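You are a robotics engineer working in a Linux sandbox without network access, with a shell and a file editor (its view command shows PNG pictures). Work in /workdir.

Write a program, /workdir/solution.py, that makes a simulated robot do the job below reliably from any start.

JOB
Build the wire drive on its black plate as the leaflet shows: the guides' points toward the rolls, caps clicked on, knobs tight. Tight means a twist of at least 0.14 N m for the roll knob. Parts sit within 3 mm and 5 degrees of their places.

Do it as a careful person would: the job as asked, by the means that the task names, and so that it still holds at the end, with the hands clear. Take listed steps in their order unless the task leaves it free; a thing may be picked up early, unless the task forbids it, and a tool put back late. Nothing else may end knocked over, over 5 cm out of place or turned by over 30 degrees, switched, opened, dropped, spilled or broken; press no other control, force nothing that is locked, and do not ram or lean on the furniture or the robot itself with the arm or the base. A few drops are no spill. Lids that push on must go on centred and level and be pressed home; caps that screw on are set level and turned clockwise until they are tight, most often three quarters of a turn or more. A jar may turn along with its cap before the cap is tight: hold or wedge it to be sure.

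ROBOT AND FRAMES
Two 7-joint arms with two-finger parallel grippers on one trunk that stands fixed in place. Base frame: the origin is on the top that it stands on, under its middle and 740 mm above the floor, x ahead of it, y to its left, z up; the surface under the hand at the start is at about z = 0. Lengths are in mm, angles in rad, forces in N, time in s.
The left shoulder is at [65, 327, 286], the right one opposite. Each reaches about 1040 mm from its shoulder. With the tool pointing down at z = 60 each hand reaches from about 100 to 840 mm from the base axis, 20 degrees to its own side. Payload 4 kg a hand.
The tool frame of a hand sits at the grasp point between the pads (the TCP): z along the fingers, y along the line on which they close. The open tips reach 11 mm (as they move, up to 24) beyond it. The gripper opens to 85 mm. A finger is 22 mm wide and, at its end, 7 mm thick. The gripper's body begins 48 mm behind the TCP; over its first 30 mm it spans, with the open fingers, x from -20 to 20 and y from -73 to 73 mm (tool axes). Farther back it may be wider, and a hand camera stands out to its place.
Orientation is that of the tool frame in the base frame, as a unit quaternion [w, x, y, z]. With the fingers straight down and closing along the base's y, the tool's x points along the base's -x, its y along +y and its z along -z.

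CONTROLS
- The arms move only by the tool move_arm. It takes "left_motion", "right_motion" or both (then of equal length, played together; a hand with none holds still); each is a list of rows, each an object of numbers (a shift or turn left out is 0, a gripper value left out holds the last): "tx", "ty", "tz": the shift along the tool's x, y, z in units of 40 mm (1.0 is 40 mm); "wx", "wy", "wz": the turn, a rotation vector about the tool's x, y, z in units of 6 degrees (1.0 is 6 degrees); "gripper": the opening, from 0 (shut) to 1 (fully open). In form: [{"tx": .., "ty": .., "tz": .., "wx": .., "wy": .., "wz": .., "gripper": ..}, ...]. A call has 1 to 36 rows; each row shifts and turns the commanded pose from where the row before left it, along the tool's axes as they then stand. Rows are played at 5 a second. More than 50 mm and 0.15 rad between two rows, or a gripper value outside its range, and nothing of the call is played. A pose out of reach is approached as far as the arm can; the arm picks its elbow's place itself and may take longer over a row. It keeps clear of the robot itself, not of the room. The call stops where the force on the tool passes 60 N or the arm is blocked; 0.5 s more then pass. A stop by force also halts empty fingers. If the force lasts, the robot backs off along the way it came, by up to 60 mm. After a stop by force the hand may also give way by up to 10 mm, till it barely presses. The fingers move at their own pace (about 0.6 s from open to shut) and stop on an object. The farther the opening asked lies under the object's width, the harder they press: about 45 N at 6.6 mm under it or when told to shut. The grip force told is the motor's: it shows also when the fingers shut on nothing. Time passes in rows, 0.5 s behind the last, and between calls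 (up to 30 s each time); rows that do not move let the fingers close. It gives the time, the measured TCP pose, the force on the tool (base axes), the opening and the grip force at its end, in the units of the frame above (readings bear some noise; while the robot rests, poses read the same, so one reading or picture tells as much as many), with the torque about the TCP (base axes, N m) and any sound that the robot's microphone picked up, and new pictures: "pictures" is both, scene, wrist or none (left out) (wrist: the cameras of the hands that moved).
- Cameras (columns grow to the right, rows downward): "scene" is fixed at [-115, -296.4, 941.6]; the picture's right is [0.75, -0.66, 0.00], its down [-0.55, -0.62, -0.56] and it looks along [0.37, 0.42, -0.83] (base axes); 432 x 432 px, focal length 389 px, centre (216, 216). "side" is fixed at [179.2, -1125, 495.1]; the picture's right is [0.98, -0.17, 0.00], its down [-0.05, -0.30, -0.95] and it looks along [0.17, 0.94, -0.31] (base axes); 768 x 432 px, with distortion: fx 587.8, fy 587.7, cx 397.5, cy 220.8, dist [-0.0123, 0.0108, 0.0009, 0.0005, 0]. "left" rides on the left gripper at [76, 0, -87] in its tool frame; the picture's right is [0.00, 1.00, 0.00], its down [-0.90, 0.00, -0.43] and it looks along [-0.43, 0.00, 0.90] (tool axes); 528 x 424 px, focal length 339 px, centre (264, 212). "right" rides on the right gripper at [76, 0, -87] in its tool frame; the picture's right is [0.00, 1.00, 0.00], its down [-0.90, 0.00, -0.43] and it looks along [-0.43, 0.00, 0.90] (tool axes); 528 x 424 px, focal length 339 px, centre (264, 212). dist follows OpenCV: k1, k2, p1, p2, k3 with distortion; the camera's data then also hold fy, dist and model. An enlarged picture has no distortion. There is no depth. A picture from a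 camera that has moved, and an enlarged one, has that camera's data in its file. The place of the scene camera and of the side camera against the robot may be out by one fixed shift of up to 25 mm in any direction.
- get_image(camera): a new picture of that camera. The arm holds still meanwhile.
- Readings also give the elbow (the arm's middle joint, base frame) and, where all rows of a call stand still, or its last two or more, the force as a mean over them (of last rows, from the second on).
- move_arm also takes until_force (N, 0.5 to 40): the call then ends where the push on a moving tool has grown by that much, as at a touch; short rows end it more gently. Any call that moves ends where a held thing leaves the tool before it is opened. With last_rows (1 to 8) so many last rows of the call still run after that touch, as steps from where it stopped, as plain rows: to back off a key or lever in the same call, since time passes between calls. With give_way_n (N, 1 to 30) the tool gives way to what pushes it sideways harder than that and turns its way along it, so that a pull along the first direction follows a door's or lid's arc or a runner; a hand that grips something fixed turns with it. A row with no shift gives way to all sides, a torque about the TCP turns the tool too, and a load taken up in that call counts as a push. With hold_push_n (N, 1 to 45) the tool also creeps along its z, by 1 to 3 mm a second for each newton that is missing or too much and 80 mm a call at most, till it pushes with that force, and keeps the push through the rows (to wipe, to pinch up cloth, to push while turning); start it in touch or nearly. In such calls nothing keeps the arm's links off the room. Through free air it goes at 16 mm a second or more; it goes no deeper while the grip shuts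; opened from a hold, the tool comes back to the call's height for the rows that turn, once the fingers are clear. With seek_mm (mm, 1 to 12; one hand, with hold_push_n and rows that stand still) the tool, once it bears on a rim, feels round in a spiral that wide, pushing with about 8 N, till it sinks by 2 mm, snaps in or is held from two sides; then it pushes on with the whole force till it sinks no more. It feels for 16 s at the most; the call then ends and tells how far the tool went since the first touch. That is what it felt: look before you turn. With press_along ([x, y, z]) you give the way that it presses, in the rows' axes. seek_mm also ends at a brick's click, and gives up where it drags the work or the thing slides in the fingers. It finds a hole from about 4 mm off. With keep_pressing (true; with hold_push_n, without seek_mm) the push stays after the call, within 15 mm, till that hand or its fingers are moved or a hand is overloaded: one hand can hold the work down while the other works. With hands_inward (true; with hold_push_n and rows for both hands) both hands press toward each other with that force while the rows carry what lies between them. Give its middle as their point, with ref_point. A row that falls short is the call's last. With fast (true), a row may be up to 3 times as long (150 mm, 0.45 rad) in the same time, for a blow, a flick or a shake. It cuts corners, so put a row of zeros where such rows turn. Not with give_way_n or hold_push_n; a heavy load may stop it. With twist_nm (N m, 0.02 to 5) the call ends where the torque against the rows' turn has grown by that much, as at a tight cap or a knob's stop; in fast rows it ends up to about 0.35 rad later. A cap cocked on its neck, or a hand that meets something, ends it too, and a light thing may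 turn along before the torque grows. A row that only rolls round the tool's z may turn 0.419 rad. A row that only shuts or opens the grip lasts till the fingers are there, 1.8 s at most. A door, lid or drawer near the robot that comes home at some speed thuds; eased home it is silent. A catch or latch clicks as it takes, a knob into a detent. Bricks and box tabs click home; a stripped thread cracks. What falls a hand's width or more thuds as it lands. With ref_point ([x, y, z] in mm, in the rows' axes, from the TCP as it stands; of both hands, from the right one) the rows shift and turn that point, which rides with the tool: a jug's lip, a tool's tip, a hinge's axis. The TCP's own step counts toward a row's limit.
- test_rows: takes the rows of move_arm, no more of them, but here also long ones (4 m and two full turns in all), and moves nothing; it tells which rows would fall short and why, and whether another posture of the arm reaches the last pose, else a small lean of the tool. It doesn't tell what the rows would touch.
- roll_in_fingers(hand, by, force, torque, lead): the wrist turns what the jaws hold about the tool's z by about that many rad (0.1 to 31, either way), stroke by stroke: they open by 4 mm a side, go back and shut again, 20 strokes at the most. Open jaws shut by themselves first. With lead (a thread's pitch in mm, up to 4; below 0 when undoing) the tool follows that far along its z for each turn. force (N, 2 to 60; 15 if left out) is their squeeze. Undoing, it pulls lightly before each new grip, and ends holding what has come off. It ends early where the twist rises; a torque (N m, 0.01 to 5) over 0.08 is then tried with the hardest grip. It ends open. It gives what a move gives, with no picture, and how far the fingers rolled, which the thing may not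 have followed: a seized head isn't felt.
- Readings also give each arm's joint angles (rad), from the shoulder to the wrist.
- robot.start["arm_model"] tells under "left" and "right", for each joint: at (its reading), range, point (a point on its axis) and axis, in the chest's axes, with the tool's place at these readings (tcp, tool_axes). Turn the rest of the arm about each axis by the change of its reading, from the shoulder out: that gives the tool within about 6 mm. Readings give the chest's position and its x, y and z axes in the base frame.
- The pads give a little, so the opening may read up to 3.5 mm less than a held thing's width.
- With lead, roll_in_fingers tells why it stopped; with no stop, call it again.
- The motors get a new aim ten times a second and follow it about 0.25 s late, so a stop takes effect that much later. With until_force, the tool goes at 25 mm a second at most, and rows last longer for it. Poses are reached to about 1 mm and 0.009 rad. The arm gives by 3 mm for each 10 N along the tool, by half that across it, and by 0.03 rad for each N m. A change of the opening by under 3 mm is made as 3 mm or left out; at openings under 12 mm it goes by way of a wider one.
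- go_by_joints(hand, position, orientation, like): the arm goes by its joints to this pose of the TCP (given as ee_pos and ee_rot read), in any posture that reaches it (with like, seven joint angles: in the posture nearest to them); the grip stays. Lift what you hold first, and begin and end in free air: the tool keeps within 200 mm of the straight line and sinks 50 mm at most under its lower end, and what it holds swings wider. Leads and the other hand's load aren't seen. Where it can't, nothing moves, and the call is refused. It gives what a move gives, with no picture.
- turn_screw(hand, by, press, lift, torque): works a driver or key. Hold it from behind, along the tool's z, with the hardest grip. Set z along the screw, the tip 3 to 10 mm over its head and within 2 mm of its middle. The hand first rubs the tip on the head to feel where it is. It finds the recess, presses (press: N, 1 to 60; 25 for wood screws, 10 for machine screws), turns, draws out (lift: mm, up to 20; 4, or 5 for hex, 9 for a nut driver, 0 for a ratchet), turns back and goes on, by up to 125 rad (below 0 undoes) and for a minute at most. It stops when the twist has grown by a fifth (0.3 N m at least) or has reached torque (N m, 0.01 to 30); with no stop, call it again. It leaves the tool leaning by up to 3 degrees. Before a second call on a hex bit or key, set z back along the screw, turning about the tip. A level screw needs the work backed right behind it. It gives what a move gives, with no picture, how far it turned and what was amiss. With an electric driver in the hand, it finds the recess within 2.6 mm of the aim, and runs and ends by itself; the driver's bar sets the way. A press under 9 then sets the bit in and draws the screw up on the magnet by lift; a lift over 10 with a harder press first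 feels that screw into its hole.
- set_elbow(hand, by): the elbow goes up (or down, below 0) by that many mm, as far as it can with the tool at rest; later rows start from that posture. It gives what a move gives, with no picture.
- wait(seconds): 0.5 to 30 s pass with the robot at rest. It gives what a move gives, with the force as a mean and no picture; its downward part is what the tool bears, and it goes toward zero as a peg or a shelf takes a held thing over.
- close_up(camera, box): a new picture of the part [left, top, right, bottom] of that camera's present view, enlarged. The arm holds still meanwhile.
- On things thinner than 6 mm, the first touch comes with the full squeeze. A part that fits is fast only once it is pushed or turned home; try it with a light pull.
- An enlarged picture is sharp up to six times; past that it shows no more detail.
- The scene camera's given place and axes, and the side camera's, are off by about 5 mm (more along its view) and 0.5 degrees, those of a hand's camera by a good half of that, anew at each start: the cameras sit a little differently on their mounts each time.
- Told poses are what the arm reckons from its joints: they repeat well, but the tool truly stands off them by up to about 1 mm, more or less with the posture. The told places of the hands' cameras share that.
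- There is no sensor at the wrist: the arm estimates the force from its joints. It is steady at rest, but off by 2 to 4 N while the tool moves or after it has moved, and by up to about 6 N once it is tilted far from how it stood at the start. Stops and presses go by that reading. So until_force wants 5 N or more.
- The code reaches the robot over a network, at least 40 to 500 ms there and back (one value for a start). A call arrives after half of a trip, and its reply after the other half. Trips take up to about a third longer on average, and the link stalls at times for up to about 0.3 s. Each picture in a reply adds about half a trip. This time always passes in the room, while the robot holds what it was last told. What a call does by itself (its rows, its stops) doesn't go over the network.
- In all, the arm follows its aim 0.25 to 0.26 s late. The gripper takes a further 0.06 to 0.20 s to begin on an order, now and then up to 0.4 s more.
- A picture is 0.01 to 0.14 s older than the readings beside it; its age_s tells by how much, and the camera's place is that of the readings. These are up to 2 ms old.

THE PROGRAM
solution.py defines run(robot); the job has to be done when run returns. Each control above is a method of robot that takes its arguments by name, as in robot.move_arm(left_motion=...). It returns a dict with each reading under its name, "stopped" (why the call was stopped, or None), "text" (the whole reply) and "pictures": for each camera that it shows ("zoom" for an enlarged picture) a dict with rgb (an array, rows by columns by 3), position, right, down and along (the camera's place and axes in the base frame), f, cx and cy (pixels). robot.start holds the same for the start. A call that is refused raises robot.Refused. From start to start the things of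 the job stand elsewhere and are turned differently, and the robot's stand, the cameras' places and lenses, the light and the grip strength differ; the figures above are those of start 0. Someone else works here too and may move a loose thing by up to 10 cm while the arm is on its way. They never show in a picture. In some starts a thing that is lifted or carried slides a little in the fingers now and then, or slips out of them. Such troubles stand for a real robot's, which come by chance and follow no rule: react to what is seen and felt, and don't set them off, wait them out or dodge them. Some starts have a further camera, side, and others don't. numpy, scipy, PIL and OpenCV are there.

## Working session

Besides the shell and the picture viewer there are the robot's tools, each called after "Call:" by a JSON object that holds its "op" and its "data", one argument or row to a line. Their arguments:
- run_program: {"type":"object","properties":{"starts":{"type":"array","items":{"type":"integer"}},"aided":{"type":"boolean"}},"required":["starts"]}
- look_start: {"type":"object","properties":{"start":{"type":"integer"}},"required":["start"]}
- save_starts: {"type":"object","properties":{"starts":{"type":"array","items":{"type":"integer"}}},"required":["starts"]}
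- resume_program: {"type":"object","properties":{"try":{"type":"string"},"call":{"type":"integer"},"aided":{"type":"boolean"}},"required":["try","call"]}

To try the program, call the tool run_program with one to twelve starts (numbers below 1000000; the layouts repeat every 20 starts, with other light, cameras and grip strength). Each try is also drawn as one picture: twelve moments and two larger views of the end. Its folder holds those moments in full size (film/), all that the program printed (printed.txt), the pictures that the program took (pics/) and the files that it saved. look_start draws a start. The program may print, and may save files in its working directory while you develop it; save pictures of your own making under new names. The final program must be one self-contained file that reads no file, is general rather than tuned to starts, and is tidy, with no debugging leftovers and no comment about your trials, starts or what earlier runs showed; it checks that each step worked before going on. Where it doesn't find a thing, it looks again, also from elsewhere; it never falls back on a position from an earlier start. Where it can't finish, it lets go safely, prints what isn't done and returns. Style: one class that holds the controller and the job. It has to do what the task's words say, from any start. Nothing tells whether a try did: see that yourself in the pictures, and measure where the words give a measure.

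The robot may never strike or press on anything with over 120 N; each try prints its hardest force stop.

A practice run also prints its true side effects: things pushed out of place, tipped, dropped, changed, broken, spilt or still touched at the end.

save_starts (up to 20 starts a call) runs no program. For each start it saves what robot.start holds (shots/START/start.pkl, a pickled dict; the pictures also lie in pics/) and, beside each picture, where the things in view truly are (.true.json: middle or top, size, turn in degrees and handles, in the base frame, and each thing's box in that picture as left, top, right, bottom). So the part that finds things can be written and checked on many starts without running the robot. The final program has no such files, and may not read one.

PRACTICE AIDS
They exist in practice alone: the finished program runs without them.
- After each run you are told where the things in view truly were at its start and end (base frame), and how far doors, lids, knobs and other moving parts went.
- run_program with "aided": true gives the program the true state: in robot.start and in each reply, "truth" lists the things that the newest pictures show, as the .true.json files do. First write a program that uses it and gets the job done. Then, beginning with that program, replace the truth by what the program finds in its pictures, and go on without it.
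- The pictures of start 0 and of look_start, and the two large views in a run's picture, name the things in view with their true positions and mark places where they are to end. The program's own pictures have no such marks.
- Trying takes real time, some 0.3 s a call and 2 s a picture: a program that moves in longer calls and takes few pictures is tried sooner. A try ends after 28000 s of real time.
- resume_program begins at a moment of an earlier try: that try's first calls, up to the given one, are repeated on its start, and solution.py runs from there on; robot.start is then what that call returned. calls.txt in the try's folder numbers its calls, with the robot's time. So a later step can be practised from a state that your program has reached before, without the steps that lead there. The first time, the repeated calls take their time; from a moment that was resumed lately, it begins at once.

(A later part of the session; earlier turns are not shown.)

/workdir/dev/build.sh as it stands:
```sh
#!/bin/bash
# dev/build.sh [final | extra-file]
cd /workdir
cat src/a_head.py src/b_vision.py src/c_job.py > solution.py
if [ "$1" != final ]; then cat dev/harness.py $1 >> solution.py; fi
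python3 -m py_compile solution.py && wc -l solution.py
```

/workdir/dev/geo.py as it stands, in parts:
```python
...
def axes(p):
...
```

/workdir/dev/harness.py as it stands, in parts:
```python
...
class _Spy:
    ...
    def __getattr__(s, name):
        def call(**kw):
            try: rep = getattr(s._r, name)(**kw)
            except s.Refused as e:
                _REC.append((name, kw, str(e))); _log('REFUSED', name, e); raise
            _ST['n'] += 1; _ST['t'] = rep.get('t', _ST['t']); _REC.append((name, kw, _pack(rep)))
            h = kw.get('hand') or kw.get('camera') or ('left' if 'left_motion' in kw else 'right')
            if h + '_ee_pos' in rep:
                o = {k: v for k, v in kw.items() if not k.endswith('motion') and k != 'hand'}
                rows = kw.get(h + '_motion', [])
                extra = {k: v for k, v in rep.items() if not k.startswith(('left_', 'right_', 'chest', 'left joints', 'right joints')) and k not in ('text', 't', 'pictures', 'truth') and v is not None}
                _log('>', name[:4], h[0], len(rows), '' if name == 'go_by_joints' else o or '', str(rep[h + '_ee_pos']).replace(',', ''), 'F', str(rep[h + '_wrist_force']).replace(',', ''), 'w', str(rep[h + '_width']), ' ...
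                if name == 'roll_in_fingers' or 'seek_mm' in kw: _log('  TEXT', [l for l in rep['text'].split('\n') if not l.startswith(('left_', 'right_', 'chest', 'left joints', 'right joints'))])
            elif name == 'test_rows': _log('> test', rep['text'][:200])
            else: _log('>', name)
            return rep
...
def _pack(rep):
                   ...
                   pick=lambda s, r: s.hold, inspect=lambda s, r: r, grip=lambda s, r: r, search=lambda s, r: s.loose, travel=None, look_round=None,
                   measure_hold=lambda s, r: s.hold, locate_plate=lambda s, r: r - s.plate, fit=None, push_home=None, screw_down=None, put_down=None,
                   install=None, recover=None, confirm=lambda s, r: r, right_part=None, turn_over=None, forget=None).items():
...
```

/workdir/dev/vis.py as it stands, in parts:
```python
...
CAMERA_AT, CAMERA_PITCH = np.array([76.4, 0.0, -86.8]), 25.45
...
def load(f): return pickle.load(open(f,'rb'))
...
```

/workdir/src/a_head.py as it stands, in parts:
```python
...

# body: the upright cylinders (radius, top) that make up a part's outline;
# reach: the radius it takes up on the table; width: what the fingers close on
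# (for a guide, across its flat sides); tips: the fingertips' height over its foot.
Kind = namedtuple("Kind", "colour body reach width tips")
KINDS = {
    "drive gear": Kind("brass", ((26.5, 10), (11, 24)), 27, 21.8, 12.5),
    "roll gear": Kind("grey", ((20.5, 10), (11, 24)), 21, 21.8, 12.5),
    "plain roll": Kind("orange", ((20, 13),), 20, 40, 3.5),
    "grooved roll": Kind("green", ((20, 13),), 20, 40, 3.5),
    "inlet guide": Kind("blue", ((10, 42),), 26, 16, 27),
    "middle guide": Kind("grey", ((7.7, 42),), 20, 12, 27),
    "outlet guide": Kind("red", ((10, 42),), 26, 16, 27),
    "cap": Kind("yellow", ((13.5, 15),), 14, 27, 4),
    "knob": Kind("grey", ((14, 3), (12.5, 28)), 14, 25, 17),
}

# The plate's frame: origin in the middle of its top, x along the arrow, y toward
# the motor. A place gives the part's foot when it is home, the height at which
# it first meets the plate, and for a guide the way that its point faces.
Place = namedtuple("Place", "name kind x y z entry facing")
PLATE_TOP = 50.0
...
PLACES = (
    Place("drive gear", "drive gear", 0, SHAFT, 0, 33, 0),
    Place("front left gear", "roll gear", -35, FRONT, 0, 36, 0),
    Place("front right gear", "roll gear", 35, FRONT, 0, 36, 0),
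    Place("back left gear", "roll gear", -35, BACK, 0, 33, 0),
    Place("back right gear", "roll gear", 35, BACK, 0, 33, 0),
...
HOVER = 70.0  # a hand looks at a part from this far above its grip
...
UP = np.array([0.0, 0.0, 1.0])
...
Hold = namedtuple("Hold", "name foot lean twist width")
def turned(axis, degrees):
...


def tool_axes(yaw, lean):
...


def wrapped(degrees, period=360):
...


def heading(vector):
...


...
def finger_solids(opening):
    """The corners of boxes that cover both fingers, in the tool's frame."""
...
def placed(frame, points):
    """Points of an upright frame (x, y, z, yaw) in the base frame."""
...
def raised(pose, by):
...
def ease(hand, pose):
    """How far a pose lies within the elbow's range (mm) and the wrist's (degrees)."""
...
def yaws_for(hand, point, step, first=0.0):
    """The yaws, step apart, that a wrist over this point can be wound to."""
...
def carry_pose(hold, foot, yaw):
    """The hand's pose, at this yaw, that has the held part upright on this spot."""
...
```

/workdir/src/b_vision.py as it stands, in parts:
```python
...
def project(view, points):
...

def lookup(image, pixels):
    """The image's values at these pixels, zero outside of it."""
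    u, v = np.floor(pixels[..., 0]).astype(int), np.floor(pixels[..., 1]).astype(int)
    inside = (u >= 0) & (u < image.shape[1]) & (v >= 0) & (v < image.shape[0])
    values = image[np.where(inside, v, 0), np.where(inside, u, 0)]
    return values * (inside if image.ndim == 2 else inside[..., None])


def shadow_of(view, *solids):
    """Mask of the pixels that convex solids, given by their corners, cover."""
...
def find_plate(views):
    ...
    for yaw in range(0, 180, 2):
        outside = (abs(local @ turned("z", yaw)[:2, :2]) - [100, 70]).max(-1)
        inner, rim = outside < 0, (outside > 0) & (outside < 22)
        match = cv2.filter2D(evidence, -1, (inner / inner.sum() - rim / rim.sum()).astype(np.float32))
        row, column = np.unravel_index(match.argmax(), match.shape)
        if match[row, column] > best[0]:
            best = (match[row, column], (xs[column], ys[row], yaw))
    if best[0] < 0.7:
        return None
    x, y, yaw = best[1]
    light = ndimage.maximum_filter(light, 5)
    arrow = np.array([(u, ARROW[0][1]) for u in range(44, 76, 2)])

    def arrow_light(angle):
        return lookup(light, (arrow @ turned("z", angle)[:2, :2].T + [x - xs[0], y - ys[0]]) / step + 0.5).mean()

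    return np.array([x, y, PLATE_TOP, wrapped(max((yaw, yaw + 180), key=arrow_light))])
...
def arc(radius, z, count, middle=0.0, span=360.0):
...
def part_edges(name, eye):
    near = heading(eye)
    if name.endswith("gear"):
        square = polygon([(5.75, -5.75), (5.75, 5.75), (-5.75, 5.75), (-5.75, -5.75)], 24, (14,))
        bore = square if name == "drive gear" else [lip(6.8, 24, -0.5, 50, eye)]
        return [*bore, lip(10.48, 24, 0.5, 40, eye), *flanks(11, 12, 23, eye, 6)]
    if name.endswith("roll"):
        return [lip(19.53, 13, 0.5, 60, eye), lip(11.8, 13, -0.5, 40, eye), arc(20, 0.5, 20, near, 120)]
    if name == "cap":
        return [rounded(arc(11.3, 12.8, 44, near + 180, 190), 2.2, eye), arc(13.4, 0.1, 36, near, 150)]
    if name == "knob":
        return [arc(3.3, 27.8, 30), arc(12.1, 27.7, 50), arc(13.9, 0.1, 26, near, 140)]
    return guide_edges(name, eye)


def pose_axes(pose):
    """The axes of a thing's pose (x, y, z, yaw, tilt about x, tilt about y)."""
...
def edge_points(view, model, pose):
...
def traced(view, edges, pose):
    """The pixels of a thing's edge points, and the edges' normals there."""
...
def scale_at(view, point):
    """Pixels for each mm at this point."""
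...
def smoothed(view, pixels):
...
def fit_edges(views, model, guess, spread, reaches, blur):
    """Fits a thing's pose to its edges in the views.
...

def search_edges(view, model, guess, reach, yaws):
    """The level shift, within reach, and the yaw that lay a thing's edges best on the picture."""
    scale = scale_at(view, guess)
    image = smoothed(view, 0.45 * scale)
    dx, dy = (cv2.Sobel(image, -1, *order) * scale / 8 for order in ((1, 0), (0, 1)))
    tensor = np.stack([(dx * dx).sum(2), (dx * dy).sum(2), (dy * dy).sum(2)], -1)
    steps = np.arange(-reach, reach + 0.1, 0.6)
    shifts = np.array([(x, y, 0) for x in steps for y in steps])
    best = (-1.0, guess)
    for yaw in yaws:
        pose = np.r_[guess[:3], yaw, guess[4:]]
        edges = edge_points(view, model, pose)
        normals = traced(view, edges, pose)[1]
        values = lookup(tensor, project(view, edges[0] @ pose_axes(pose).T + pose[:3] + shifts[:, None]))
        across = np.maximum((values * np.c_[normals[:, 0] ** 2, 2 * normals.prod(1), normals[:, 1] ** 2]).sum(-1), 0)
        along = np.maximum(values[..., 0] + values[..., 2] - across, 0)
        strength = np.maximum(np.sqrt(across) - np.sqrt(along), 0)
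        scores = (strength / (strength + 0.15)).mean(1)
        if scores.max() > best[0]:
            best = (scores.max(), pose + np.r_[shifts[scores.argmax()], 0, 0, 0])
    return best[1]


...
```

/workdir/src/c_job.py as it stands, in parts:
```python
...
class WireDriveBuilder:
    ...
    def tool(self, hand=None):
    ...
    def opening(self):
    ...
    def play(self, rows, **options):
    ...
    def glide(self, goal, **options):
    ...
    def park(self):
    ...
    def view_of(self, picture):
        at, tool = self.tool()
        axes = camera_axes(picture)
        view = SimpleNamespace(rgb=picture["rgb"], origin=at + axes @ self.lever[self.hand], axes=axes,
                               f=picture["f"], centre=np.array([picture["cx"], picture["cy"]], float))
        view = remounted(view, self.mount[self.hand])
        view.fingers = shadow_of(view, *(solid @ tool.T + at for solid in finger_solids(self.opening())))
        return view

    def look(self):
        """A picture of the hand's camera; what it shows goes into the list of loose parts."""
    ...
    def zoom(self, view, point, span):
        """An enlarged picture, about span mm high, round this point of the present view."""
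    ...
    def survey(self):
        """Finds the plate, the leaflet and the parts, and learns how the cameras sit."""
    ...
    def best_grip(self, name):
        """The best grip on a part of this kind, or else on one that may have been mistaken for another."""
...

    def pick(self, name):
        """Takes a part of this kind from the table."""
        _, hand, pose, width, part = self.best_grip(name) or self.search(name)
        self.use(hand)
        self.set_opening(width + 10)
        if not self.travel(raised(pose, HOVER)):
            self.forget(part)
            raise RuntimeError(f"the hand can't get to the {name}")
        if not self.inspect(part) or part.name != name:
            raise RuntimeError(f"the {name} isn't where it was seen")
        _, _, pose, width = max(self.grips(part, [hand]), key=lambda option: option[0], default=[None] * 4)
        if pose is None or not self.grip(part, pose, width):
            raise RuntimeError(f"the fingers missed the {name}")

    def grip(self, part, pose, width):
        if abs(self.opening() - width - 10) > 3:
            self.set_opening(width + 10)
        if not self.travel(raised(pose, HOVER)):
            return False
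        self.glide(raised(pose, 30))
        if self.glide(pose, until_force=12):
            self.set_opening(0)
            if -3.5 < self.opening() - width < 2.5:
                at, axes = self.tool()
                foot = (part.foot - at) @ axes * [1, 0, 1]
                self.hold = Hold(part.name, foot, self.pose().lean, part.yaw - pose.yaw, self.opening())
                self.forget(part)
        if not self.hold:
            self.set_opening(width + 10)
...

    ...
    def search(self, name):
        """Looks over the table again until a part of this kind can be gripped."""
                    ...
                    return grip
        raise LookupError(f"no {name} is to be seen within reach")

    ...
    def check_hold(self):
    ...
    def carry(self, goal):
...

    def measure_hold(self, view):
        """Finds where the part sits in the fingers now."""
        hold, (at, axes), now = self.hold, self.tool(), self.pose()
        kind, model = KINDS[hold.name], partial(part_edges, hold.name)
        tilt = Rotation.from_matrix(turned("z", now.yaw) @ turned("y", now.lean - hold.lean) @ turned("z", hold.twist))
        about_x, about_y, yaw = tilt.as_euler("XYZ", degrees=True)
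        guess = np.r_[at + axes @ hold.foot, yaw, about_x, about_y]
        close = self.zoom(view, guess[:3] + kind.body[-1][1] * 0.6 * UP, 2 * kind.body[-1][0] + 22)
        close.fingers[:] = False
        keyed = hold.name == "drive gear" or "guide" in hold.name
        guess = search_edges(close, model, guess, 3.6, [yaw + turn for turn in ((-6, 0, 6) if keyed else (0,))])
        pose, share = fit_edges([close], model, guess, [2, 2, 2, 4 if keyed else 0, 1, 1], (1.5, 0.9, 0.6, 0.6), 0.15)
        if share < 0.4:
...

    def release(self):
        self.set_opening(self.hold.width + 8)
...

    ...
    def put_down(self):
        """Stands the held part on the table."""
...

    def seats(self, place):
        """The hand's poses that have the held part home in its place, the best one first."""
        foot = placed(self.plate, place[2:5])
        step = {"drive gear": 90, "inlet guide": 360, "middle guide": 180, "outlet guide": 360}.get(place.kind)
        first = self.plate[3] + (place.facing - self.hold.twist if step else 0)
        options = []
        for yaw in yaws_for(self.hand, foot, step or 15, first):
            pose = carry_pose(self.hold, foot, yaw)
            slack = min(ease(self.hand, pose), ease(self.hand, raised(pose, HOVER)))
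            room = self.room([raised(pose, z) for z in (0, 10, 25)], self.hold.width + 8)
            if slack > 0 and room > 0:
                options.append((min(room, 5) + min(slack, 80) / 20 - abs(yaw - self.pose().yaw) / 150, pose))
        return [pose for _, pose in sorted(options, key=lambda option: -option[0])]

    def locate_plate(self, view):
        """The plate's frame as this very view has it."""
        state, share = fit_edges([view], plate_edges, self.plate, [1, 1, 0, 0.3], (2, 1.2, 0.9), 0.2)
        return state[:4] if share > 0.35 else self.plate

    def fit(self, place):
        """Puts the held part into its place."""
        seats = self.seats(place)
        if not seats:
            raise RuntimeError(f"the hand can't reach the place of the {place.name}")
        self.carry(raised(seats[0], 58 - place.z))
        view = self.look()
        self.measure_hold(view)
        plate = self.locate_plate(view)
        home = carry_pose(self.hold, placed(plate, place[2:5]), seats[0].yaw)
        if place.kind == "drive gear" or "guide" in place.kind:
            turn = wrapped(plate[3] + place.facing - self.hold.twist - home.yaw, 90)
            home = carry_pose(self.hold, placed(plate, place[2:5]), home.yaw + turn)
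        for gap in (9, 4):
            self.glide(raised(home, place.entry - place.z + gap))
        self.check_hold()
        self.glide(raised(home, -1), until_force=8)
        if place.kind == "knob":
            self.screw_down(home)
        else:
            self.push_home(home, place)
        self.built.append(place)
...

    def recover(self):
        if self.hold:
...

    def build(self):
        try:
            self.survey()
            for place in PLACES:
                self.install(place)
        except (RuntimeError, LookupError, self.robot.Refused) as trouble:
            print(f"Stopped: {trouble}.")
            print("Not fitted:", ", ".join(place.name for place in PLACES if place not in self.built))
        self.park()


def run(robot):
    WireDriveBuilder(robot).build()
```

View /tmp/m.png

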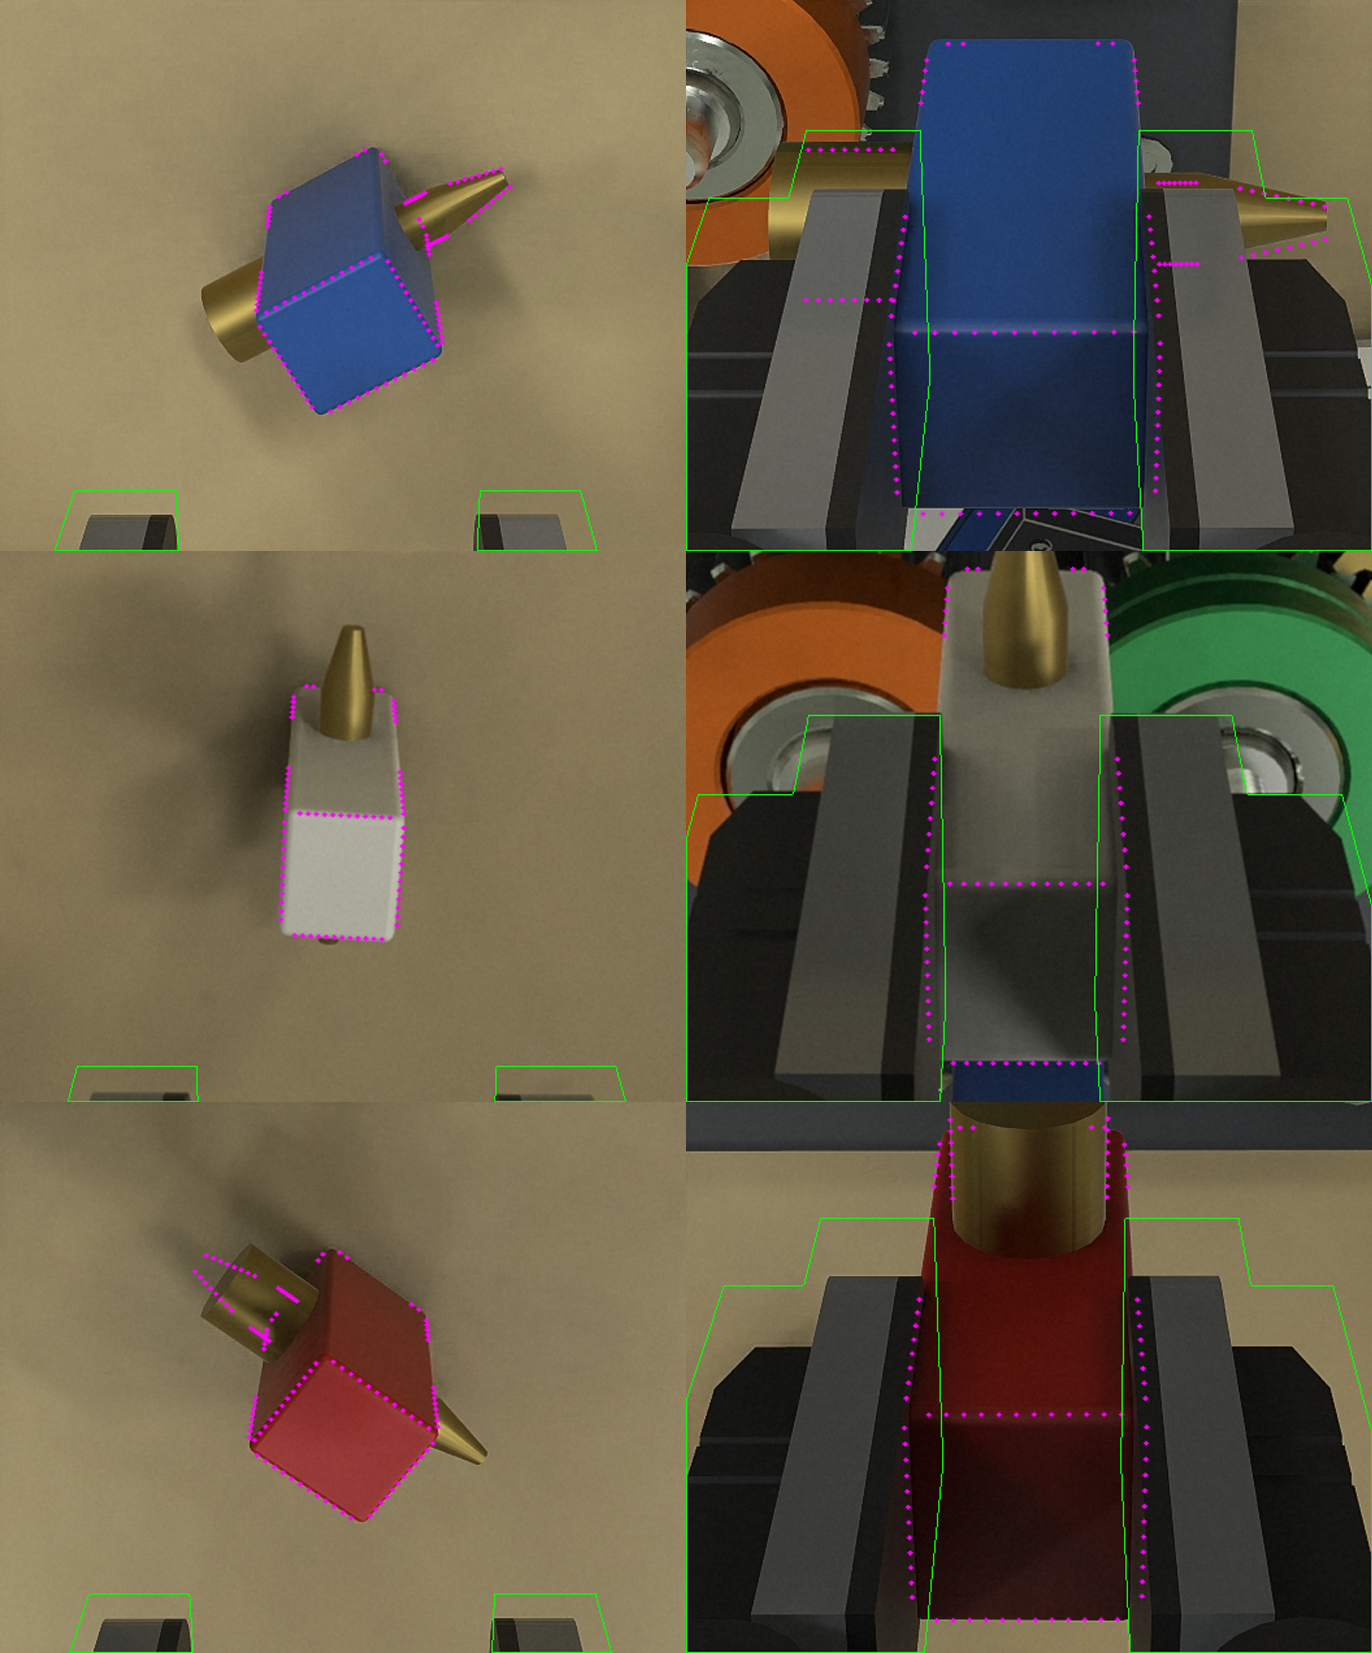

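```bash
cd /workdir; python3 - <<'E'
p='src/b_vision.py'; s=open(p).read()
a=s.index('def search_edges')
s=s[:a]+'''def search_edges(view, model, poses, reach):
    """The pose, of these shifted level by up to reach, that lays a thing's edges best on the picture."""
    scale = scale_at(view, poses[0])
    image = smoothed(view, 0.45 * scale)
    dx, dy = (cv2.Sobel(image, -1, *order) * ~view.fingers[..., None] * scale / 8 for order in ((1, 0), (0, 1)))
    tensor = np.stack([(dx * dx).sum(2), (dx * dy).sum(2), (dy * dy).sum(2)], -1)
    steps = [np.linspace(-limit, limit, 2 * int(limit / 0.6) + 1) for limit in reach]
    shifts = np.array(list(itertools.product(*steps, [0])))
    best = (-1.0, None)
    for pose in poses:
        edges = edge_points(view, model, pose)
        normals = traced(view, edges, pose)[1]
        values = lookup(tensor, project(view, edges[0] @ pose_axes(pose).T + pose[:3] + shifts[:, None]))
        across = np.maximum((values * np.c_[normals[:, 0] ** 2, 2 * normals.prod(1), normals[:, 1] ** 2]).sum(-1), 0)
        along = np.maximum(values[..., 0] + values[..., 2] - across, 0)
        strength = np.maximum(np.sqrt(across) - np.sqrt(along), 0)
        scores = (strength / (strength + 0.15)).mean(1)
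        if scores.max() > best[0]:
            best = (scores.max(), pose + np.r_[shifts[scores.argmax()], 0, 0, 0])
    return best[1]


def fit_part(view, name, guess, spread):
    """Fits a part's pose to an enlarged picture; a round part's yaw stays as it is."""
    spread = np.array(spread, float) * [1, 1, 1, KINDS[name].period > 0, 1, 1]
    pose, share = fit_edges([view], partial(part_edges, name), guess, spread, (1.5, 0.9, 0.6, 0.6), 0.15)
    return pose[:6], share


def measure_standing(view, name, foot):
    """The pose of a part that stands near this spot, and the share of its edges that show."""
    poses = [np.r_[foot, yaw, 0, 0] for yaw in range(0, min(KINDS[name].period, 180) + 1, 6)]
    guess = search_edges(view, partial(part_edges, name), poses, (7.2, 7.2))
    pose, share = fit_part(view, name, guess, [2, 2, 0.5, 5, 0, 0])
    if KINDS[name].period == 360:
        pose = search_edges(view, partial(nozzle_edges, name), [pose, pose + [0, 0, 0, 180, 0, 0]], (0, 0))
    return pose, share


def measure_held(view, name, gripped):
    """The pose of a part in the fingers, in a view that has the upright hand for its frame."""
    twist = 0 if "guide" in name else 4
    pose, share = fit_part(view, name, gripped, [1, 0.5, 0.3, twist, 0, 0.3])
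    top = gripped[:3] + pose_axes(gripped)[:, 2] * KINDS[name].body[-1][1]
    poses = []
    for drop, tilt, turn in itertools.product(range(-9, 4, 3), range(-20, 21, 5), (0, -8, 8) if twist else (0,)):
        guess = gripped + [0, 0, 0, turn, 0, tilt]
        poses.append(np.r_[top + drop * UP - pose_axes(guess)[:, 2] * KINDS[name].body[-1][1], guess[3:]])
    guess = search_edges(view, partial(part_edges, name), poses, (10, 0.6))
    slid, slid_share = fit_part(view, name, guess, [4, 0.5, 4, twist, 0, 5])
    moved = np.linalg.norm(pose[:3] - gripped[:3]) > 1.8 or slid_share > share + 0.2
    return (slid, slid_share) if moved else (pose, share)
'''
s=s.replace('''def lookup(image''','''def reframed(view, origin, axes):
    """The view in the frame that has this origin and these axes."""
    return SimpleNamespace(**{**vars(view), "origin": (view.origin - origin) @ axes, "axes": axes.T @ view.axes})


def lookup(image''')
s=s.replace("arc(3.3, 27.8, 30), arc(12.1, 27.7, 50), arc(13.9, 0.1, 26, near, 140)","arc(3.3, 27.7, 30), arc(12.05, 27.6, 50), arc(13.9, 0.4, 26, near, 140)")
s=s.replace("arc(13.4, 0.1, 36, near, 150)","arc(13.4, 0.2, 36, near, 150)")
open(p,'w').write(s)

p='src/a_head.py'; s=open(p).read()
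a=s.index('# body: the upright'); b=s.index("# The plate's frame")
s=s[:a]+'''# body: the upright cylinders (radius, top) that make up a part's outline;
# reach: the radius it takes up on the table; width: what the fingers close on
# (for a guide, across its flat sides); tips: the fingertips' height over its foot;
# period: the turn after which it fits again, 0 if it fits at any.
Kind = namedtuple("Kind", "colour body reach width tips period")
KINDS = {
    "drive gear": Kind("brass", ((26.5, 10), (11, 24)), 27, 21.8, 12.5, 90),
    "roll gear": Kind("grey", ((20.5, 10), (11, 24)), 21, 21.8, 12.5, 0),
    "plain roll": Kind("orange", ((20, 13),), 20, 40, 3.5, 0),
    "grooved roll": Kind("green", ((20, 13),), 20, 40, 3.5, 0),
    "inlet guide": Kind("blue", ((10, 42),), 26, 16, 27, 360),
    "middle guide": Kind("grey", ((7.7, 42),), 20, 12, 27, 180),
    "outlet guide": Kind("red", ((10, 42),), 26, 16, 27, 360),
    "cap": Kind("yellow", ((13.5, 15),), 14, 27, 4, 0),
    "knob": Kind("grey", ((14, 3), (12.5, 28)), 14, 25, 17, 0),
}
THREAD, PITCH = 5.5, 1.0  # how far a knob is screwed down, and how far for each turn
TIGHT = 0.22              # N m; the job asks for 0.14 at least

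'''+s[b:]
s=s.replace("body])\n\n\n\ndef","body])\n\n\ndef")
open(p,'w').write(s)

p='src/c_job.py'; s=open(p).read()
a=s.index('    def measure_hold'); b=s.index('    def release')
s=s[:a]+'''    def measure_hold(self, view):
        """Finds where the part sits in the fingers now."""
        hold, (at, axes), upright = self.hold, self.tool(), tool_axes(0, 0)
        radius, height = KINDS[hold.name].body[-1]
        middle = hold.foot + 0.6 * height * tool_axes(0, hold.lean)[2]
        close = reframed(self.zoom(view, at + axes @ middle, 2 * radius + 24), at, axes @ upright)
        pose, share = measure_held(close, hold.name, np.r_[upright @ hold.foot, hold.twist, 0, -hold.lean])
        if share < 0.5:
            raise RuntimeError(f"the {hold.name} doesn't show in the fingers as it should")
        self.hold = hold._replace(foot=upright @ pose[:3], lean=-pose[5], twist=pose[3])

'''+s[b:]
s=s.replace('''                self.hold = Hold(part.name, foot, self.pose().lean, part.yaw - pose.yaw, self.opening())''',
'''                self.hold = Hold(part.name, foot, self.pose().lean, part.yaw - pose.yaw, self.opening())''')
s=s.replace('''solid @ tool.T + at for solid in finger_solids(self.opening())))''','''solid @ tool.T + at for solid in finger_solids(self.opening() - 1.5)))''')
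a=s.index('    def seats'); b=s.index('    def recover')
s=s[:a]+'''    def seats(self, place):
        """The hand's poses that have the held part home in its place, the best one first."""
        foot, period = placed(self.plate, place[2:5]), KINDS[place.kind].period
        first = self.plate[3] + (place.facing - self.hold.twist if period else 0)
        options = []
        for yaw in yaws_for(self.hand, foot, period or 15, first):
            pose = carry_pose(self.hold, foot, yaw)
            slack = min(ease(self.hand, pose), ease(self.hand, raised(pose, HOVER)))
            room = self.room([raised(pose, z) for z in (0, 10, 25)], self.hold.width + 8)
            if slack > 0 and room > 0:
                options.append((min(room, 5) + min(slack, 80) / 20 - abs(yaw - self.pose().yaw) / 150, pose))
        return [pose for _, pose in sorted(options, key=lambda option: -option[0])]

    def locate_plate(self, view):
        """The plate's frame as this very view has it."""
        state, share = fit_edges([view], plate_edges, self.plate, [1, 1, 0, 0.3], (2, 1.2, 0.9), 0.2)
        return state[:4] if share > 0.35 else self.plate

    def line_up(self, place):
        """Brings the held part over its place and looks at both; gives the hand's pose for home."""
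        seats = self.seats(place)
        if not seats:
            raise RuntimeError(f"the hand can't reach the place of the {place.name}")
        self.carry(raised(seats[0], 58 - place.z))
        view = self.look()
        self.measure_hold(view)
        plate, yaw = self.locate_plate(view), seats[0].yaw
        if KINDS[place.kind].period:
            yaw += wrapped(plate[3] + place.facing - self.hold.twist - yaw, KINDS[place.kind].period)
        return carry_pose(self.hold, placed(plate, place[2:5]), yaw)

    def push_home(self, home, place):
        """Lowers the part and presses it down, feeling for the hole if need be; tells whether it went in."""
        for gap in (9, 4):
            self.glide(raised(home, place.entry - place.z + gap))
        self.check_hold()
        self.glide(raised(home, -1), until_force=8)
        force = {"cap": 25, "knob": 6}.get(place.kind, 12)
        down = home.at[2] + 2 + (THREAD if place.kind == "knob" else 0)
        if self.pose().at[2] > down + 2:
            self.play([{"tz": 0}] * 4, hold_push_n=max(force, 10), seek_mm=4)
        self.play([{"tz": 0}] * 8, hold_push_n=force)
        self.check_hold()
        return self.pose().at[2] < down

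    def screw_down(self):
        """Turns the knob until it is tight."""
        self.hold = None
        for _ in range(6):
            self.reading = self.robot.roll_in_fingers(hand=self.hand, by=25, force=15, torque=TIGHT, lead=PITCH)
            if self.reading["stopped"]:
                return

    def confirm(self, place):
        """Tells whether a picture shows the part home in its place."""
        foot, (radius, height) = placed(self.plate, place[2:5]), KINDS[place.kind].body[-1]
        close = self.zoom(self.look(), foot + 0.6 * height * UP, 2 * radius + 30)
        pose, share = fit_part(close, place.kind, np.r_[foot, self.plate[3] + place.facing, 0, 0], [1, 1, 1, 3, 0, 0])
        return share > 0.5 and np.linalg.norm(pose[:3] - foot) < 2.5

    def fit(self, place):
        """Puts the held part into its place."""
        for _ in range(3):
            home = self.line_up(place)
            if self.push_home(home, place):
                break
            self.glide(raised(self.pose(), 58 - place.z))
        else:
            raise RuntimeError(f"the {place.name} doesn't go in")
        if place.kind == "knob":
            self.screw_down()
        else:
            self.release()
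        self.built.append(place)
        self.glide(raised(self.pose(), 62 - place.z))
        self.confirm(place)

    def install(self, place):
        """Fetches and fits one part, starting over where something goes wrong; tells whether it is in."""
        for _ in range(8):
            grip = self.best_grip(place.kind) or self.search(place.kind)
            if grip is None:
                print(f"No {place.kind} is to be seen within reach.")
                return False
            try:
                self.pick(place.kind, *grip[1:])
                if abs(self.hold.lean) > 6:
                    self.put_down()
                    continue
                self.fit(place)
                return True
            except RuntimeError as trouble:
                print(f"Starting over with the {place.name}: {trouble}.")
                self.recover()
        return False

'''+s[b:]
s=s.replace('''    def pick(self, name):
        """Takes a part of this kind from the table."""
        _, hand, pose, width, part = self.best_grip(name) or self.search(name)
''','''    def pick(self, name, hand, pose, width, part):
        """Takes a part of this kind from the table."""
''')
s=s.replace('''        raise LookupError(f"no {name} is to be seen within reach")''','''        return None''')
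a=s.index('    def build'); b=s.index('def run')
s=s[:a]+'''    def build(self):
        try:
            self.survey()
            for place in PLACES:
                if not self.install(place):
                    break
        except (RuntimeError, self.robot.Refused) as trouble:
            print(f"Stopped: {trouble}.")
        if len(self.built) < len(PLACES):
            print("Not fitted:", ", ".join(place.name for place in PLACES if place not in self.built))
        self.park()


'''+s[b:]
open(p,'w').write(s)
p='dev/harness.py'; s=open(p).read()
s=s.replace("push_home=None,","push_home=lambda s, r: r, line_up=lambda s, r: r,")
s=s.replace("_REC.append((name, kw, _pack(rep)))","_REC.append((name, kw, _pack(rep)))")
s=s.replace("if not k.startswith(('left_', 'right_', 'chest', 'left joints', 'right joints')) and k not in","if not k.startswith(('left_', 'right_', 'chest', 'left joints', 'right joints', 'stopped in')) and k not in")
s=s.replace("extra or '')","{k: (v[:70] if isinstance(v, str) else v) for k, v in extra.items()} or '')")
open(p,'w').write(s)
E
dev/build.sh; cat > /tmp/t5.py <<'E'
exec(open('/workdir/dev/vis.py').read())
F=load('data/fits_012.pkl')
for i,f in enumerate(F):
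    if f['name']=='plate' or f['share']<0.65: continue
    v=SimpleNamespace(**f['views'][0]); name=f['name']
    g=np.array(f['guess'],float); g[:2]=f['state'][:2]; g[4:]=0
    t=time.time()
    if g[2]>50:
        if 'guide' in name: g[3]=round(g[3]/90)*90
        R=v.axes@(turned('y',-CAMERA_PITCH)@turned('z',90)).T; mid=g[:3]+30*UP
        at=v.origin-R@CAMERA_AT; at=at+R[:,1]*((mid-at)@R[:,1])
        w=KINDS[name].width+(2 if 'guide' in name and abs(wrapped(g[3]-heading(R[:,1]),180))<45 else 0)
        v.fingers=shadow_of(v,*[b@R.T+at for b in finger_solids(w-1.6)])
        yaw=heading(R[:,1])-90; A=turned('z',yaw); v=reframed(v,at,A); g=np.r_[(g[:3]-at)@A,g[3]-yaw,0,0]
        p,sh=measure_held(v,name,g); 
        g2=g+[3,0,4,0,0,6]; p2,sh2=measure_held(v,name,g2)
        print(i,name,p-g,round(sh,2),p2-g,round(sh2,2),round(time.time()-t,1))
    else:
        p,sh=measure_standing(v,name,np.r_[g[:2]+[3,-2],0]); print(i,name,p,round(sh,2),round(time.time()-t,1))
E
python3 /tmp/t5.py
```

```text
1273 solution.py
2 drive gear [203.42  44.12  -0.01  69.94   0.     0.  ] 1.0 0.5
3 drive gear [ 0.64 -0.01  0.1  -0.85  0.   -0.01] 0.98 [ 4.34 -0.03 -1.95 -0.47  0.   -4.91] 0.96 0.9
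5 roll gear [153.7  137.98  -0.05   0.     0.     0.  ] 0.99 0.0
8 roll gear [-0.1   0.13 -0.01  0.    0.    0.02] 0.87 [ 0.82  0.12 -1.22  8.    0.    0.1 ] 0.94 0.7
10 roll gear [381.45 407.27  -0.05   0.     0.     0.  ] 0.86 0.0
13 roll gear [ 0.51 -0.    0.05  0.    0.    0.01] 0.86 [ 7.99  0.04 -4.18  0.    0.   -9.49] 0.79 0.6
15 roll gear [280.84 544.27  -0.03   0.     0.     0.  ] 0.89 0.1
18 roll gear [ 0.81 -0.05  0.09  0.    0.    0.01] 0.92 [ 2.8  -0.04 -0.75  8.    0.   -2.97] 0.92 0.7
20 roll gear [455.01 217.87  -0.06   0.     0.     0.  ] 0.92 0.0
23 roll gear [0.29 0.01 0.02 0.   0.   0.02] 0.86 [-1.22  0.02  1.28  8.    0.    1.46] 0.83 0.7
25 plain roll [ 136.99 -216.29    0.09    0.      0.      0.  ] 0.95 0.1
26 plain roll [-0.41 -0.03 -0.08  0.    0.    0.05] 0.9 [ 0.35  0.01 -1.1  -8.    0.   -1.75] 0.92 0.7
28 plain roll [ 552.18 -204.41    0.01    0.      0.      0.  ] 0.95 0.1
29 plain roll [-0.33 -0.   -0.    0.    0.    0.07] 0.99 [-0.9  -0.01  0.53 -8.    0.    1.27] 0.98 0.8
31 grooved roll [ 421.66 -119.46    0.05    0.      0.      0.  ] 0.96 0.1
32 grooved roll [-0.45 -0.1   0.    0.    0.    0.03] 0.92 [-1.07 -0.09  0.68 -8.    0.    1.37] 0.98 1.0
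34 grooved roll [113.1  -76.4    0.06   0.     0.     0.  ] 0.92 0.1
35 grooved roll [-0.17  0.02  0.03  0.    0.    0.04] 0.98 [-0.8   0.08  0.67 -8.    0.    1.25] 0.98 0.7
37 inlet guide [275.62 316.89  -0.07  89.32   0.     0.  ] 1.0 0.3
38 inlet guide [-0.14 -0.07 -0.    0.    0.    0.05] 0.94 [ 0.17 -0.3  -1.52  0.    0.    1.14] 1.0 0.3
41 middle guide [554.63 384.83   0.02  72.04   0.     0.  ] 1.0 0.2
43 middle guide [-0.08  0.29 -0.04  0.    0.   -0.01] 1.0 [ 0.91  0.2  -1.97  0.    0.    0.86] 1.0 0.3
45 outlet guide [231.73 142.41  -0.09 187.74   0.     0.  ] 0.98 0.3
46 outlet guide [-0.38 -0.03 -0.05  0.    0.   -0.03] 0.89 [ 0.47 -0.05 -1.99  0.    0.    1.57] 0.89 0.2
48 cap [188.53 -40.55  -0.13   0.     0.     0.  ] 1.0 0.0
49 cap [-0.11  0.    0.    0.    0.    0.  ] 1.0 [-0.25 -0.    0.09 -8.    0.    0.81] 1.0 0.4
51 cap [ 399.19 -231.31   -0.18    0.      0.      0.  ] 1.0 0.0
52 cap [-0.35  0.   -0.1   0.    0.    0.01] 1.0 [-0.2   0.01 -0.46 -8.    0.    1.38] 1.0 0.5
54 cap [352.88 -85.96  -0.21   0.     0.     0.  ] 1.0 0.1
55 cap [-0.22  0.01 -0.04  0.    0.    0.01] 0.98 [-0.22  0.01 -0.13  8.    0.    0.73] 0.98 0.6
59 knob [ 409.51 -313.82   -0.01    0.      0.      0.  ] 0.96 0.1
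60 knob [-0.62 -0.05 -0.12  0.    0.   -0.09] 0.97 [-0.16 -0.07 -0.92  0.    0.    0.08] 0.94 0.7
64 knob [ 289.39 -129.1     0.02    0.      0.      0.  ] 0.93 0.1
65 knob [-0.56 -0.02 -0.09  0.    0.   -0.06] 0.93 [-0.3   0.02 -0.98 -8.    0.    1.83] 0.78 0.7
```

Call:
{"op": "run_program", "data": {
  "starts": [1,2,3,4]
}}

```text
start 1: the program ran to its end; ended at 1164 s after 476 calls; force stops 0; side effects: none; picture: runs/013_start1/film.png
truly, at the start (base frame, mm): drive gear middle [375.0, 172.0, 12.0], turned -26.0 degrees; roll gear middle [156.0, 290.0, 12.0], turned 38.0 degrees; grooved feed roll middle [198.0, -281.0, 7.0], turned -40.0 degrees; roll gear middle [577.0, 263.0, 12.0], turned -74.0 degrees; grooved feed roll middle [460.0, -233.0, 7.0], turned -88.0 degrees; roll gear middle [468.0, 144.0, 12.0], turned -50.0 degrees; plain feed roll middle [510.0, -411.0, 7.0], turned -88.0 degrees; roll gear middle [165.0, -40.0, 12.0], turned -22.0 degrees; plain feed roll middle [394.0, -241.0, 7.0], turned -178.0 degrees; inlet wire guide middle [220.0, 402.0, 21.0], turned 166.0 degrees; middle wire guide middle [376.0, 397.0, 21.0], turned 77.0 degrees; outlet wire guide middle [267.0, 315.0, 21.0], turned 142.0 degrees; roll knob middle [264.0, 112.0, 14.0], turned 26.0 degrees; roll knob middle [461.0, 71.0, 14.0], turned 100.0 degrees; axle cap middle [303.0, -244.0, 8.0], turned -55.0 degrees; axle cap middle [301.0, -189.0, 8.0], turned -151.0 degrees
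truly, at the end (base frame, mm): drive gear middle [342.0, -10.0, 62.0], turned -1.0 degrees; roll gear middle [415.0, -45.0, 62.0], turned 8.0 degrees; grooved feed roll middle [373.0, -45.0, 67.0], turned 34.0 degrees; roll gear middle [414.0, 25.0, 62.0], turned -119.0 degrees; grooved feed roll middle [373.0, 25.0, 67.0], turned -107.0 degrees; roll gear middle [373.0, -45.0, 62.0], turned -55.0 degrees; plain feed roll middle [415.0, -44.0, 67.0], turned -91.0 degrees; roll gear middle [374.0, 25.0, 62.0], turned 6.0 degrees; plain feed roll middle [414.0, 25.0, 67.0], turned -178.0 degrees; inlet wire guide middle [394.0, 63.0, 71.0], turned -90.0 degrees; middle wire guide middle [394.0, -10.0, 71.0], turned 90.0 degrees; outlet wire guide middle [395.0, -73.0, 70.0], turned 89.0 degrees; roll knob middle [373.0, 25.0, 88.0], turned 26.0 degrees; roll knob middle [373.0, -45.0, 88.0], turned 100.0 degrees; axle cap middle [342.0, -10.0, 82.0], turned -54.0 degrees; axle cap middle [415.0, -45.0, 82.0], turned -121.0 degrees
Starting over with the front right gear: the roll gear slipped out of the fingers.
Starting over with the back right gear: the hand can't get to the roll gear.
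calls 476 t 1164.0 cpu 37 troubles [' the roll gear slipped out of the fingers', ' the roll gear slipped out of the fingers', " the hand can't get to the roll gear"]

start 2: the program ran to its end; ended at 978 s after 431 calls; force stops 0; side effects: none; picture: runs/013_start2/film.png
truly, at the start (base frame, mm): drive gear middle [502.0, 17.0, 12.0], turned -125.0 degrees; roll gear middle [166.0, -52.0, 12.0], turned 129.0 degrees; grooved feed roll middle [284.0, -251.0, 7.0], turned -17.0 degrees; roll gear middle [360.0, 258.0, 12.0], turned 102.0 degrees; grooved feed roll middle [204.0, -322.0, 7.0], turned 21.0 degrees; roll gear middle [330.0, 162.0, 12.0], turned -95.0 degrees; plain feed roll middle [514.0, -134.0, 7.0], turned -179.0 degrees; roll gear middle [510.0, 110.0, 12.0], turned 133.0 degrees; plain feed roll middle [515.0, -389.0, 7.0], turned -53.0 degrees; inlet wire guide middle [562.0, 312.0, 21.0], turned -78.0 degrees; middle wire guide middle [430.0, 93.0, 21.0], turned -171.0 degrees; outlet wire guide middle [282.0, -13.0, 21.0], turned -154.0 degrees; roll knob middle [253.0, -74.0, 14.0], turned -142.0 degrees; roll knob middle [268.0, -318.0, 14.0], turned 89.0 degrees; axle cap middle [220.0, -174.0, 8.0], turned -23.0 degrees; axle cap middle [249.0, -388.0, 8.0], turned 108.0 degrees
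truly, at the end (base frame, mm): drive gear middle [342.0, -110.0, 62.0], turned -90.0 degrees; roll gear middle [373.0, -75.0, 62.0], turned 158.0 degrees; grooved feed roll middle [374.0, -75.0, 67.0], turned -17.0 degrees; roll gear middle [414.0, -75.0, 62.0], turned 103.0 degrees; grooved feed roll middle [373.0, -145.0, 66.0], turned 110.0 degrees; roll gear middle [373.0, -145.0, 62.0], turned -126.0 degrees; plain feed roll middle [414.0, -75.0, 67.0], turned -179.0 degrees; roll gear middle [414.0, -145.0, 62.0], turned 133.0 degrees; plain feed roll middle [414.0, -146.0, 67.0], turned 21.0 degrees; inlet wire guide middle [394.0, -37.0, 71.0], turned -90.0 degrees; middle wire guide middle [394.0, -110.0, 71.0], turned 90.0 degrees; outlet wire guide middle [394.0, -183.0, 71.0], turned 90.0 degrees; roll knob middle [374.0, -75.0, 88.0], turned -139.0 degrees; roll knob middle [374.0, -145.0, 88.0], turned 80.0 degrees; axle cap middle [415.0, -145.0, 82.0], turned 50.0 degrees; axle cap middle [342.0, -110.0, 82.0], turned 94.0 degrees
calls 431 t 978.2 cpu 36 troubles []

start 3: the program ran to its end; ended at 1081 s after 438 calls; force stops 0; side effects: none; picture: runs/013_start3/film.png
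truly, at the start (base frame, mm): drive gear middle [282.0, 385.0, 12.0], turned -28.0 degrees; roll gear middle [127.0, 84.0, 12.0], turned -65.0 degrees; grooved feed roll middle [187.0, -85.0, 7.0], turned 138.0 degrees; roll gear middle [282.0, 293.0, 12.0], turned 175.0 degrees; grooved feed roll middle [305.0, -238.0, 7.0], turned -121.0 degrees; roll gear middle [400.0, 398.0, 12.0], turned 40.0 degrees; plain feed roll middle [396.0, -207.0, 7.0], turned 164.0 degrees; roll gear middle [289.0, 528.0, 12.0], turned 120.0 degrees; plain feed roll middle [292.0, -72.0, 7.0], turned -167.0 degrees; inlet wire guide middle [168.0, 235.0, 21.0], turned -52.0 degrees; middle wire guide middle [472.0, 511.0, 21.0], turned 92.0 degrees; outlet wire guide middle [571.0, 435.0, 21.0], turned -35.0 degrees; roll knob middle [545.0, -245.0, 14.0], turned -124.0 degrees; roll knob middle [141.0, -160.0, 14.0], turned 86.0 degrees; axle cap middle [399.0, -43.0, 8.0], turned 24.0 degrees; axle cap middle [302.0, -172.0, 8.0], turned 129.0 degrees
truly, at the end (base frame, mm): drive gear middle [292.0, 90.0, 62.0], turned 0.0 degrees; roll gear middle [364.0, 125.0, 62.0], turned -66.0 degrees; grooved feed roll middle [324.0, 126.0, 67.0], turned -179.0 degrees; roll gear middle [365.0, 55.0, 62.0], turned 175.0 degrees; grooved feed roll middle [323.0, 55.0, 67.0], turned 2.0 degrees; roll gear middle [324.0, 125.0, 62.0], turned 26.0 degrees; plain feed roll middle [365.0, 55.0, 67.0], turned 165.0 degrees; roll gear middle [323.0, 55.0, 62.0], turned 120.0 degrees; plain feed roll middle [365.0, 125.0, 67.0], turned -168.0 degrees; inlet wire guide middle [344.0, 163.0, 71.0], turned -90.0 degrees; middle wire guide middle [344.0, 90.0, 71.0], turned 90.0 degrees;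 outlet wire guide middle [344.0, 17.0, 71.0], turned 90.0 degrees; roll knob middle [323.0, 125.0, 88.0], turned -122.0 degrees; roll knob middle [323.0, 55.0, 88.0], turned 133.0 degrees; axle cap middle [364.0, 55.0, 82.0], turned 21.0 degrees; axle cap middle [292.0, 90.0, 82.0], turned 147.0 degrees
calls 438 t 1081.3 cpu 34 troubles []

start 4: the program ran to its end; ended at 698 s after 387 calls; force stops 0; side effects: none; picture: runs/013_start4/film.png
truly, at the start (base frame, mm): drive gear middle [310.0, 277.0, 12.0], turned -169.0 degrees; roll gear middle [257.0, -164.0, 12.0], turned 165.0 degrees; grooved feed roll middle [207.0, -246.0, 7.0], turned -31.0 degrees; roll gear middle [266.0, 109.0, 12.0], turned -73.0 degrees; grooved feed roll middle [409.0, -163.0, 7.0], turned -16.0 degrees; roll gear middle [249.0, 42.0, 12.0], turned 160.0 degrees; plain feed roll middle [514.0, -339.0, 7.0], turned -150.0 degrees; roll gear middle [154.0, 302.0, 12.0], turned 78.0 degrees; plain feed roll middle [392.0, -308.0, 7.0], turned -176.0 degrees; inlet wire guide middle [327.0, 142.0, 21.0], turned 60.0 degrees; middle wire guide middle [392.0, 130.0, 21.0], turned 32.0 degrees; outlet wire guide middle [466.0, 33.0, 21.0], turned 96.0 degrees; roll knob middle [276.0, -241.0, 14.0], turned -45.0 degrees; roll knob middle [494.0, -66.0, 14.0], turned -138.0 degrees; axle cap middle [258.0, -344.0, 8.0], turned -97.0 degrees; axle cap middle [449.0, -249.0, 8.0], turned -158.0 degrees
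truly, at the end (base frame, mm): drive gear middle [342.0, -10.0, 62.0], turned 180.0 degrees; roll gear middle [415.0, 25.0, 62.0], turned -165.0 degrees; grooved feed roll middle [374.0, -46.0, 67.0], turned 3.0 degrees; roll gear middle [374.0, -45.0, 62.0], turned -115.0 degrees; grooved feed roll middle [373.0, 26.0, 67.0], turned -47.0 degrees; roll gear middle [373.0, 25.0, 62.0], turned -174.0 degrees; plain feed roll middle [414.0, -45.0, 67.0], turned -150.0 degrees; roll gear middle [414.0, -45.0, 62.0], turned 48.0 degrees; plain feed roll middle [415.0, 25.0, 67.0], turned -176.0 degrees; inlet wire guide middle [394.0, 63.0, 71.0], turned -90.0 degrees; middle wire guide middle [394.0, -10.0, 71.0], turned -90.0 degrees; outlet wire guide middle [466.0, 33.0, 21.0], turned 96.0 degrees; roll knob middle [276.0, -241.0, 14.0], turned -45.0 degrees; roll knob middle [494.0, -66.0, 14.0], turned -138.0 degrees; axle cap middle [258.0, -344.0, 8.0], turned -97.0 degrees; axle cap middle [449.0, -249.0, 8.0], turned -158.0 degrees
Starting over with the drive gear: the fingers missed the drive gear.
Starting over with the back right gear: the hand can't get to the roll gear.
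Starting over with the outlet guide: the fingers missed the outlet guide.
No outlet guide is to be seen within reach.
Not fitted: outlet guide, left cap, right cap, drive gear's cap, left knob, right knob
calls 387 t 697.8 cpu 34 troubles [' the fingers missed the drive gear', " the hand can't get to the roll gear", ' the fingers missed the outlet guide']
```

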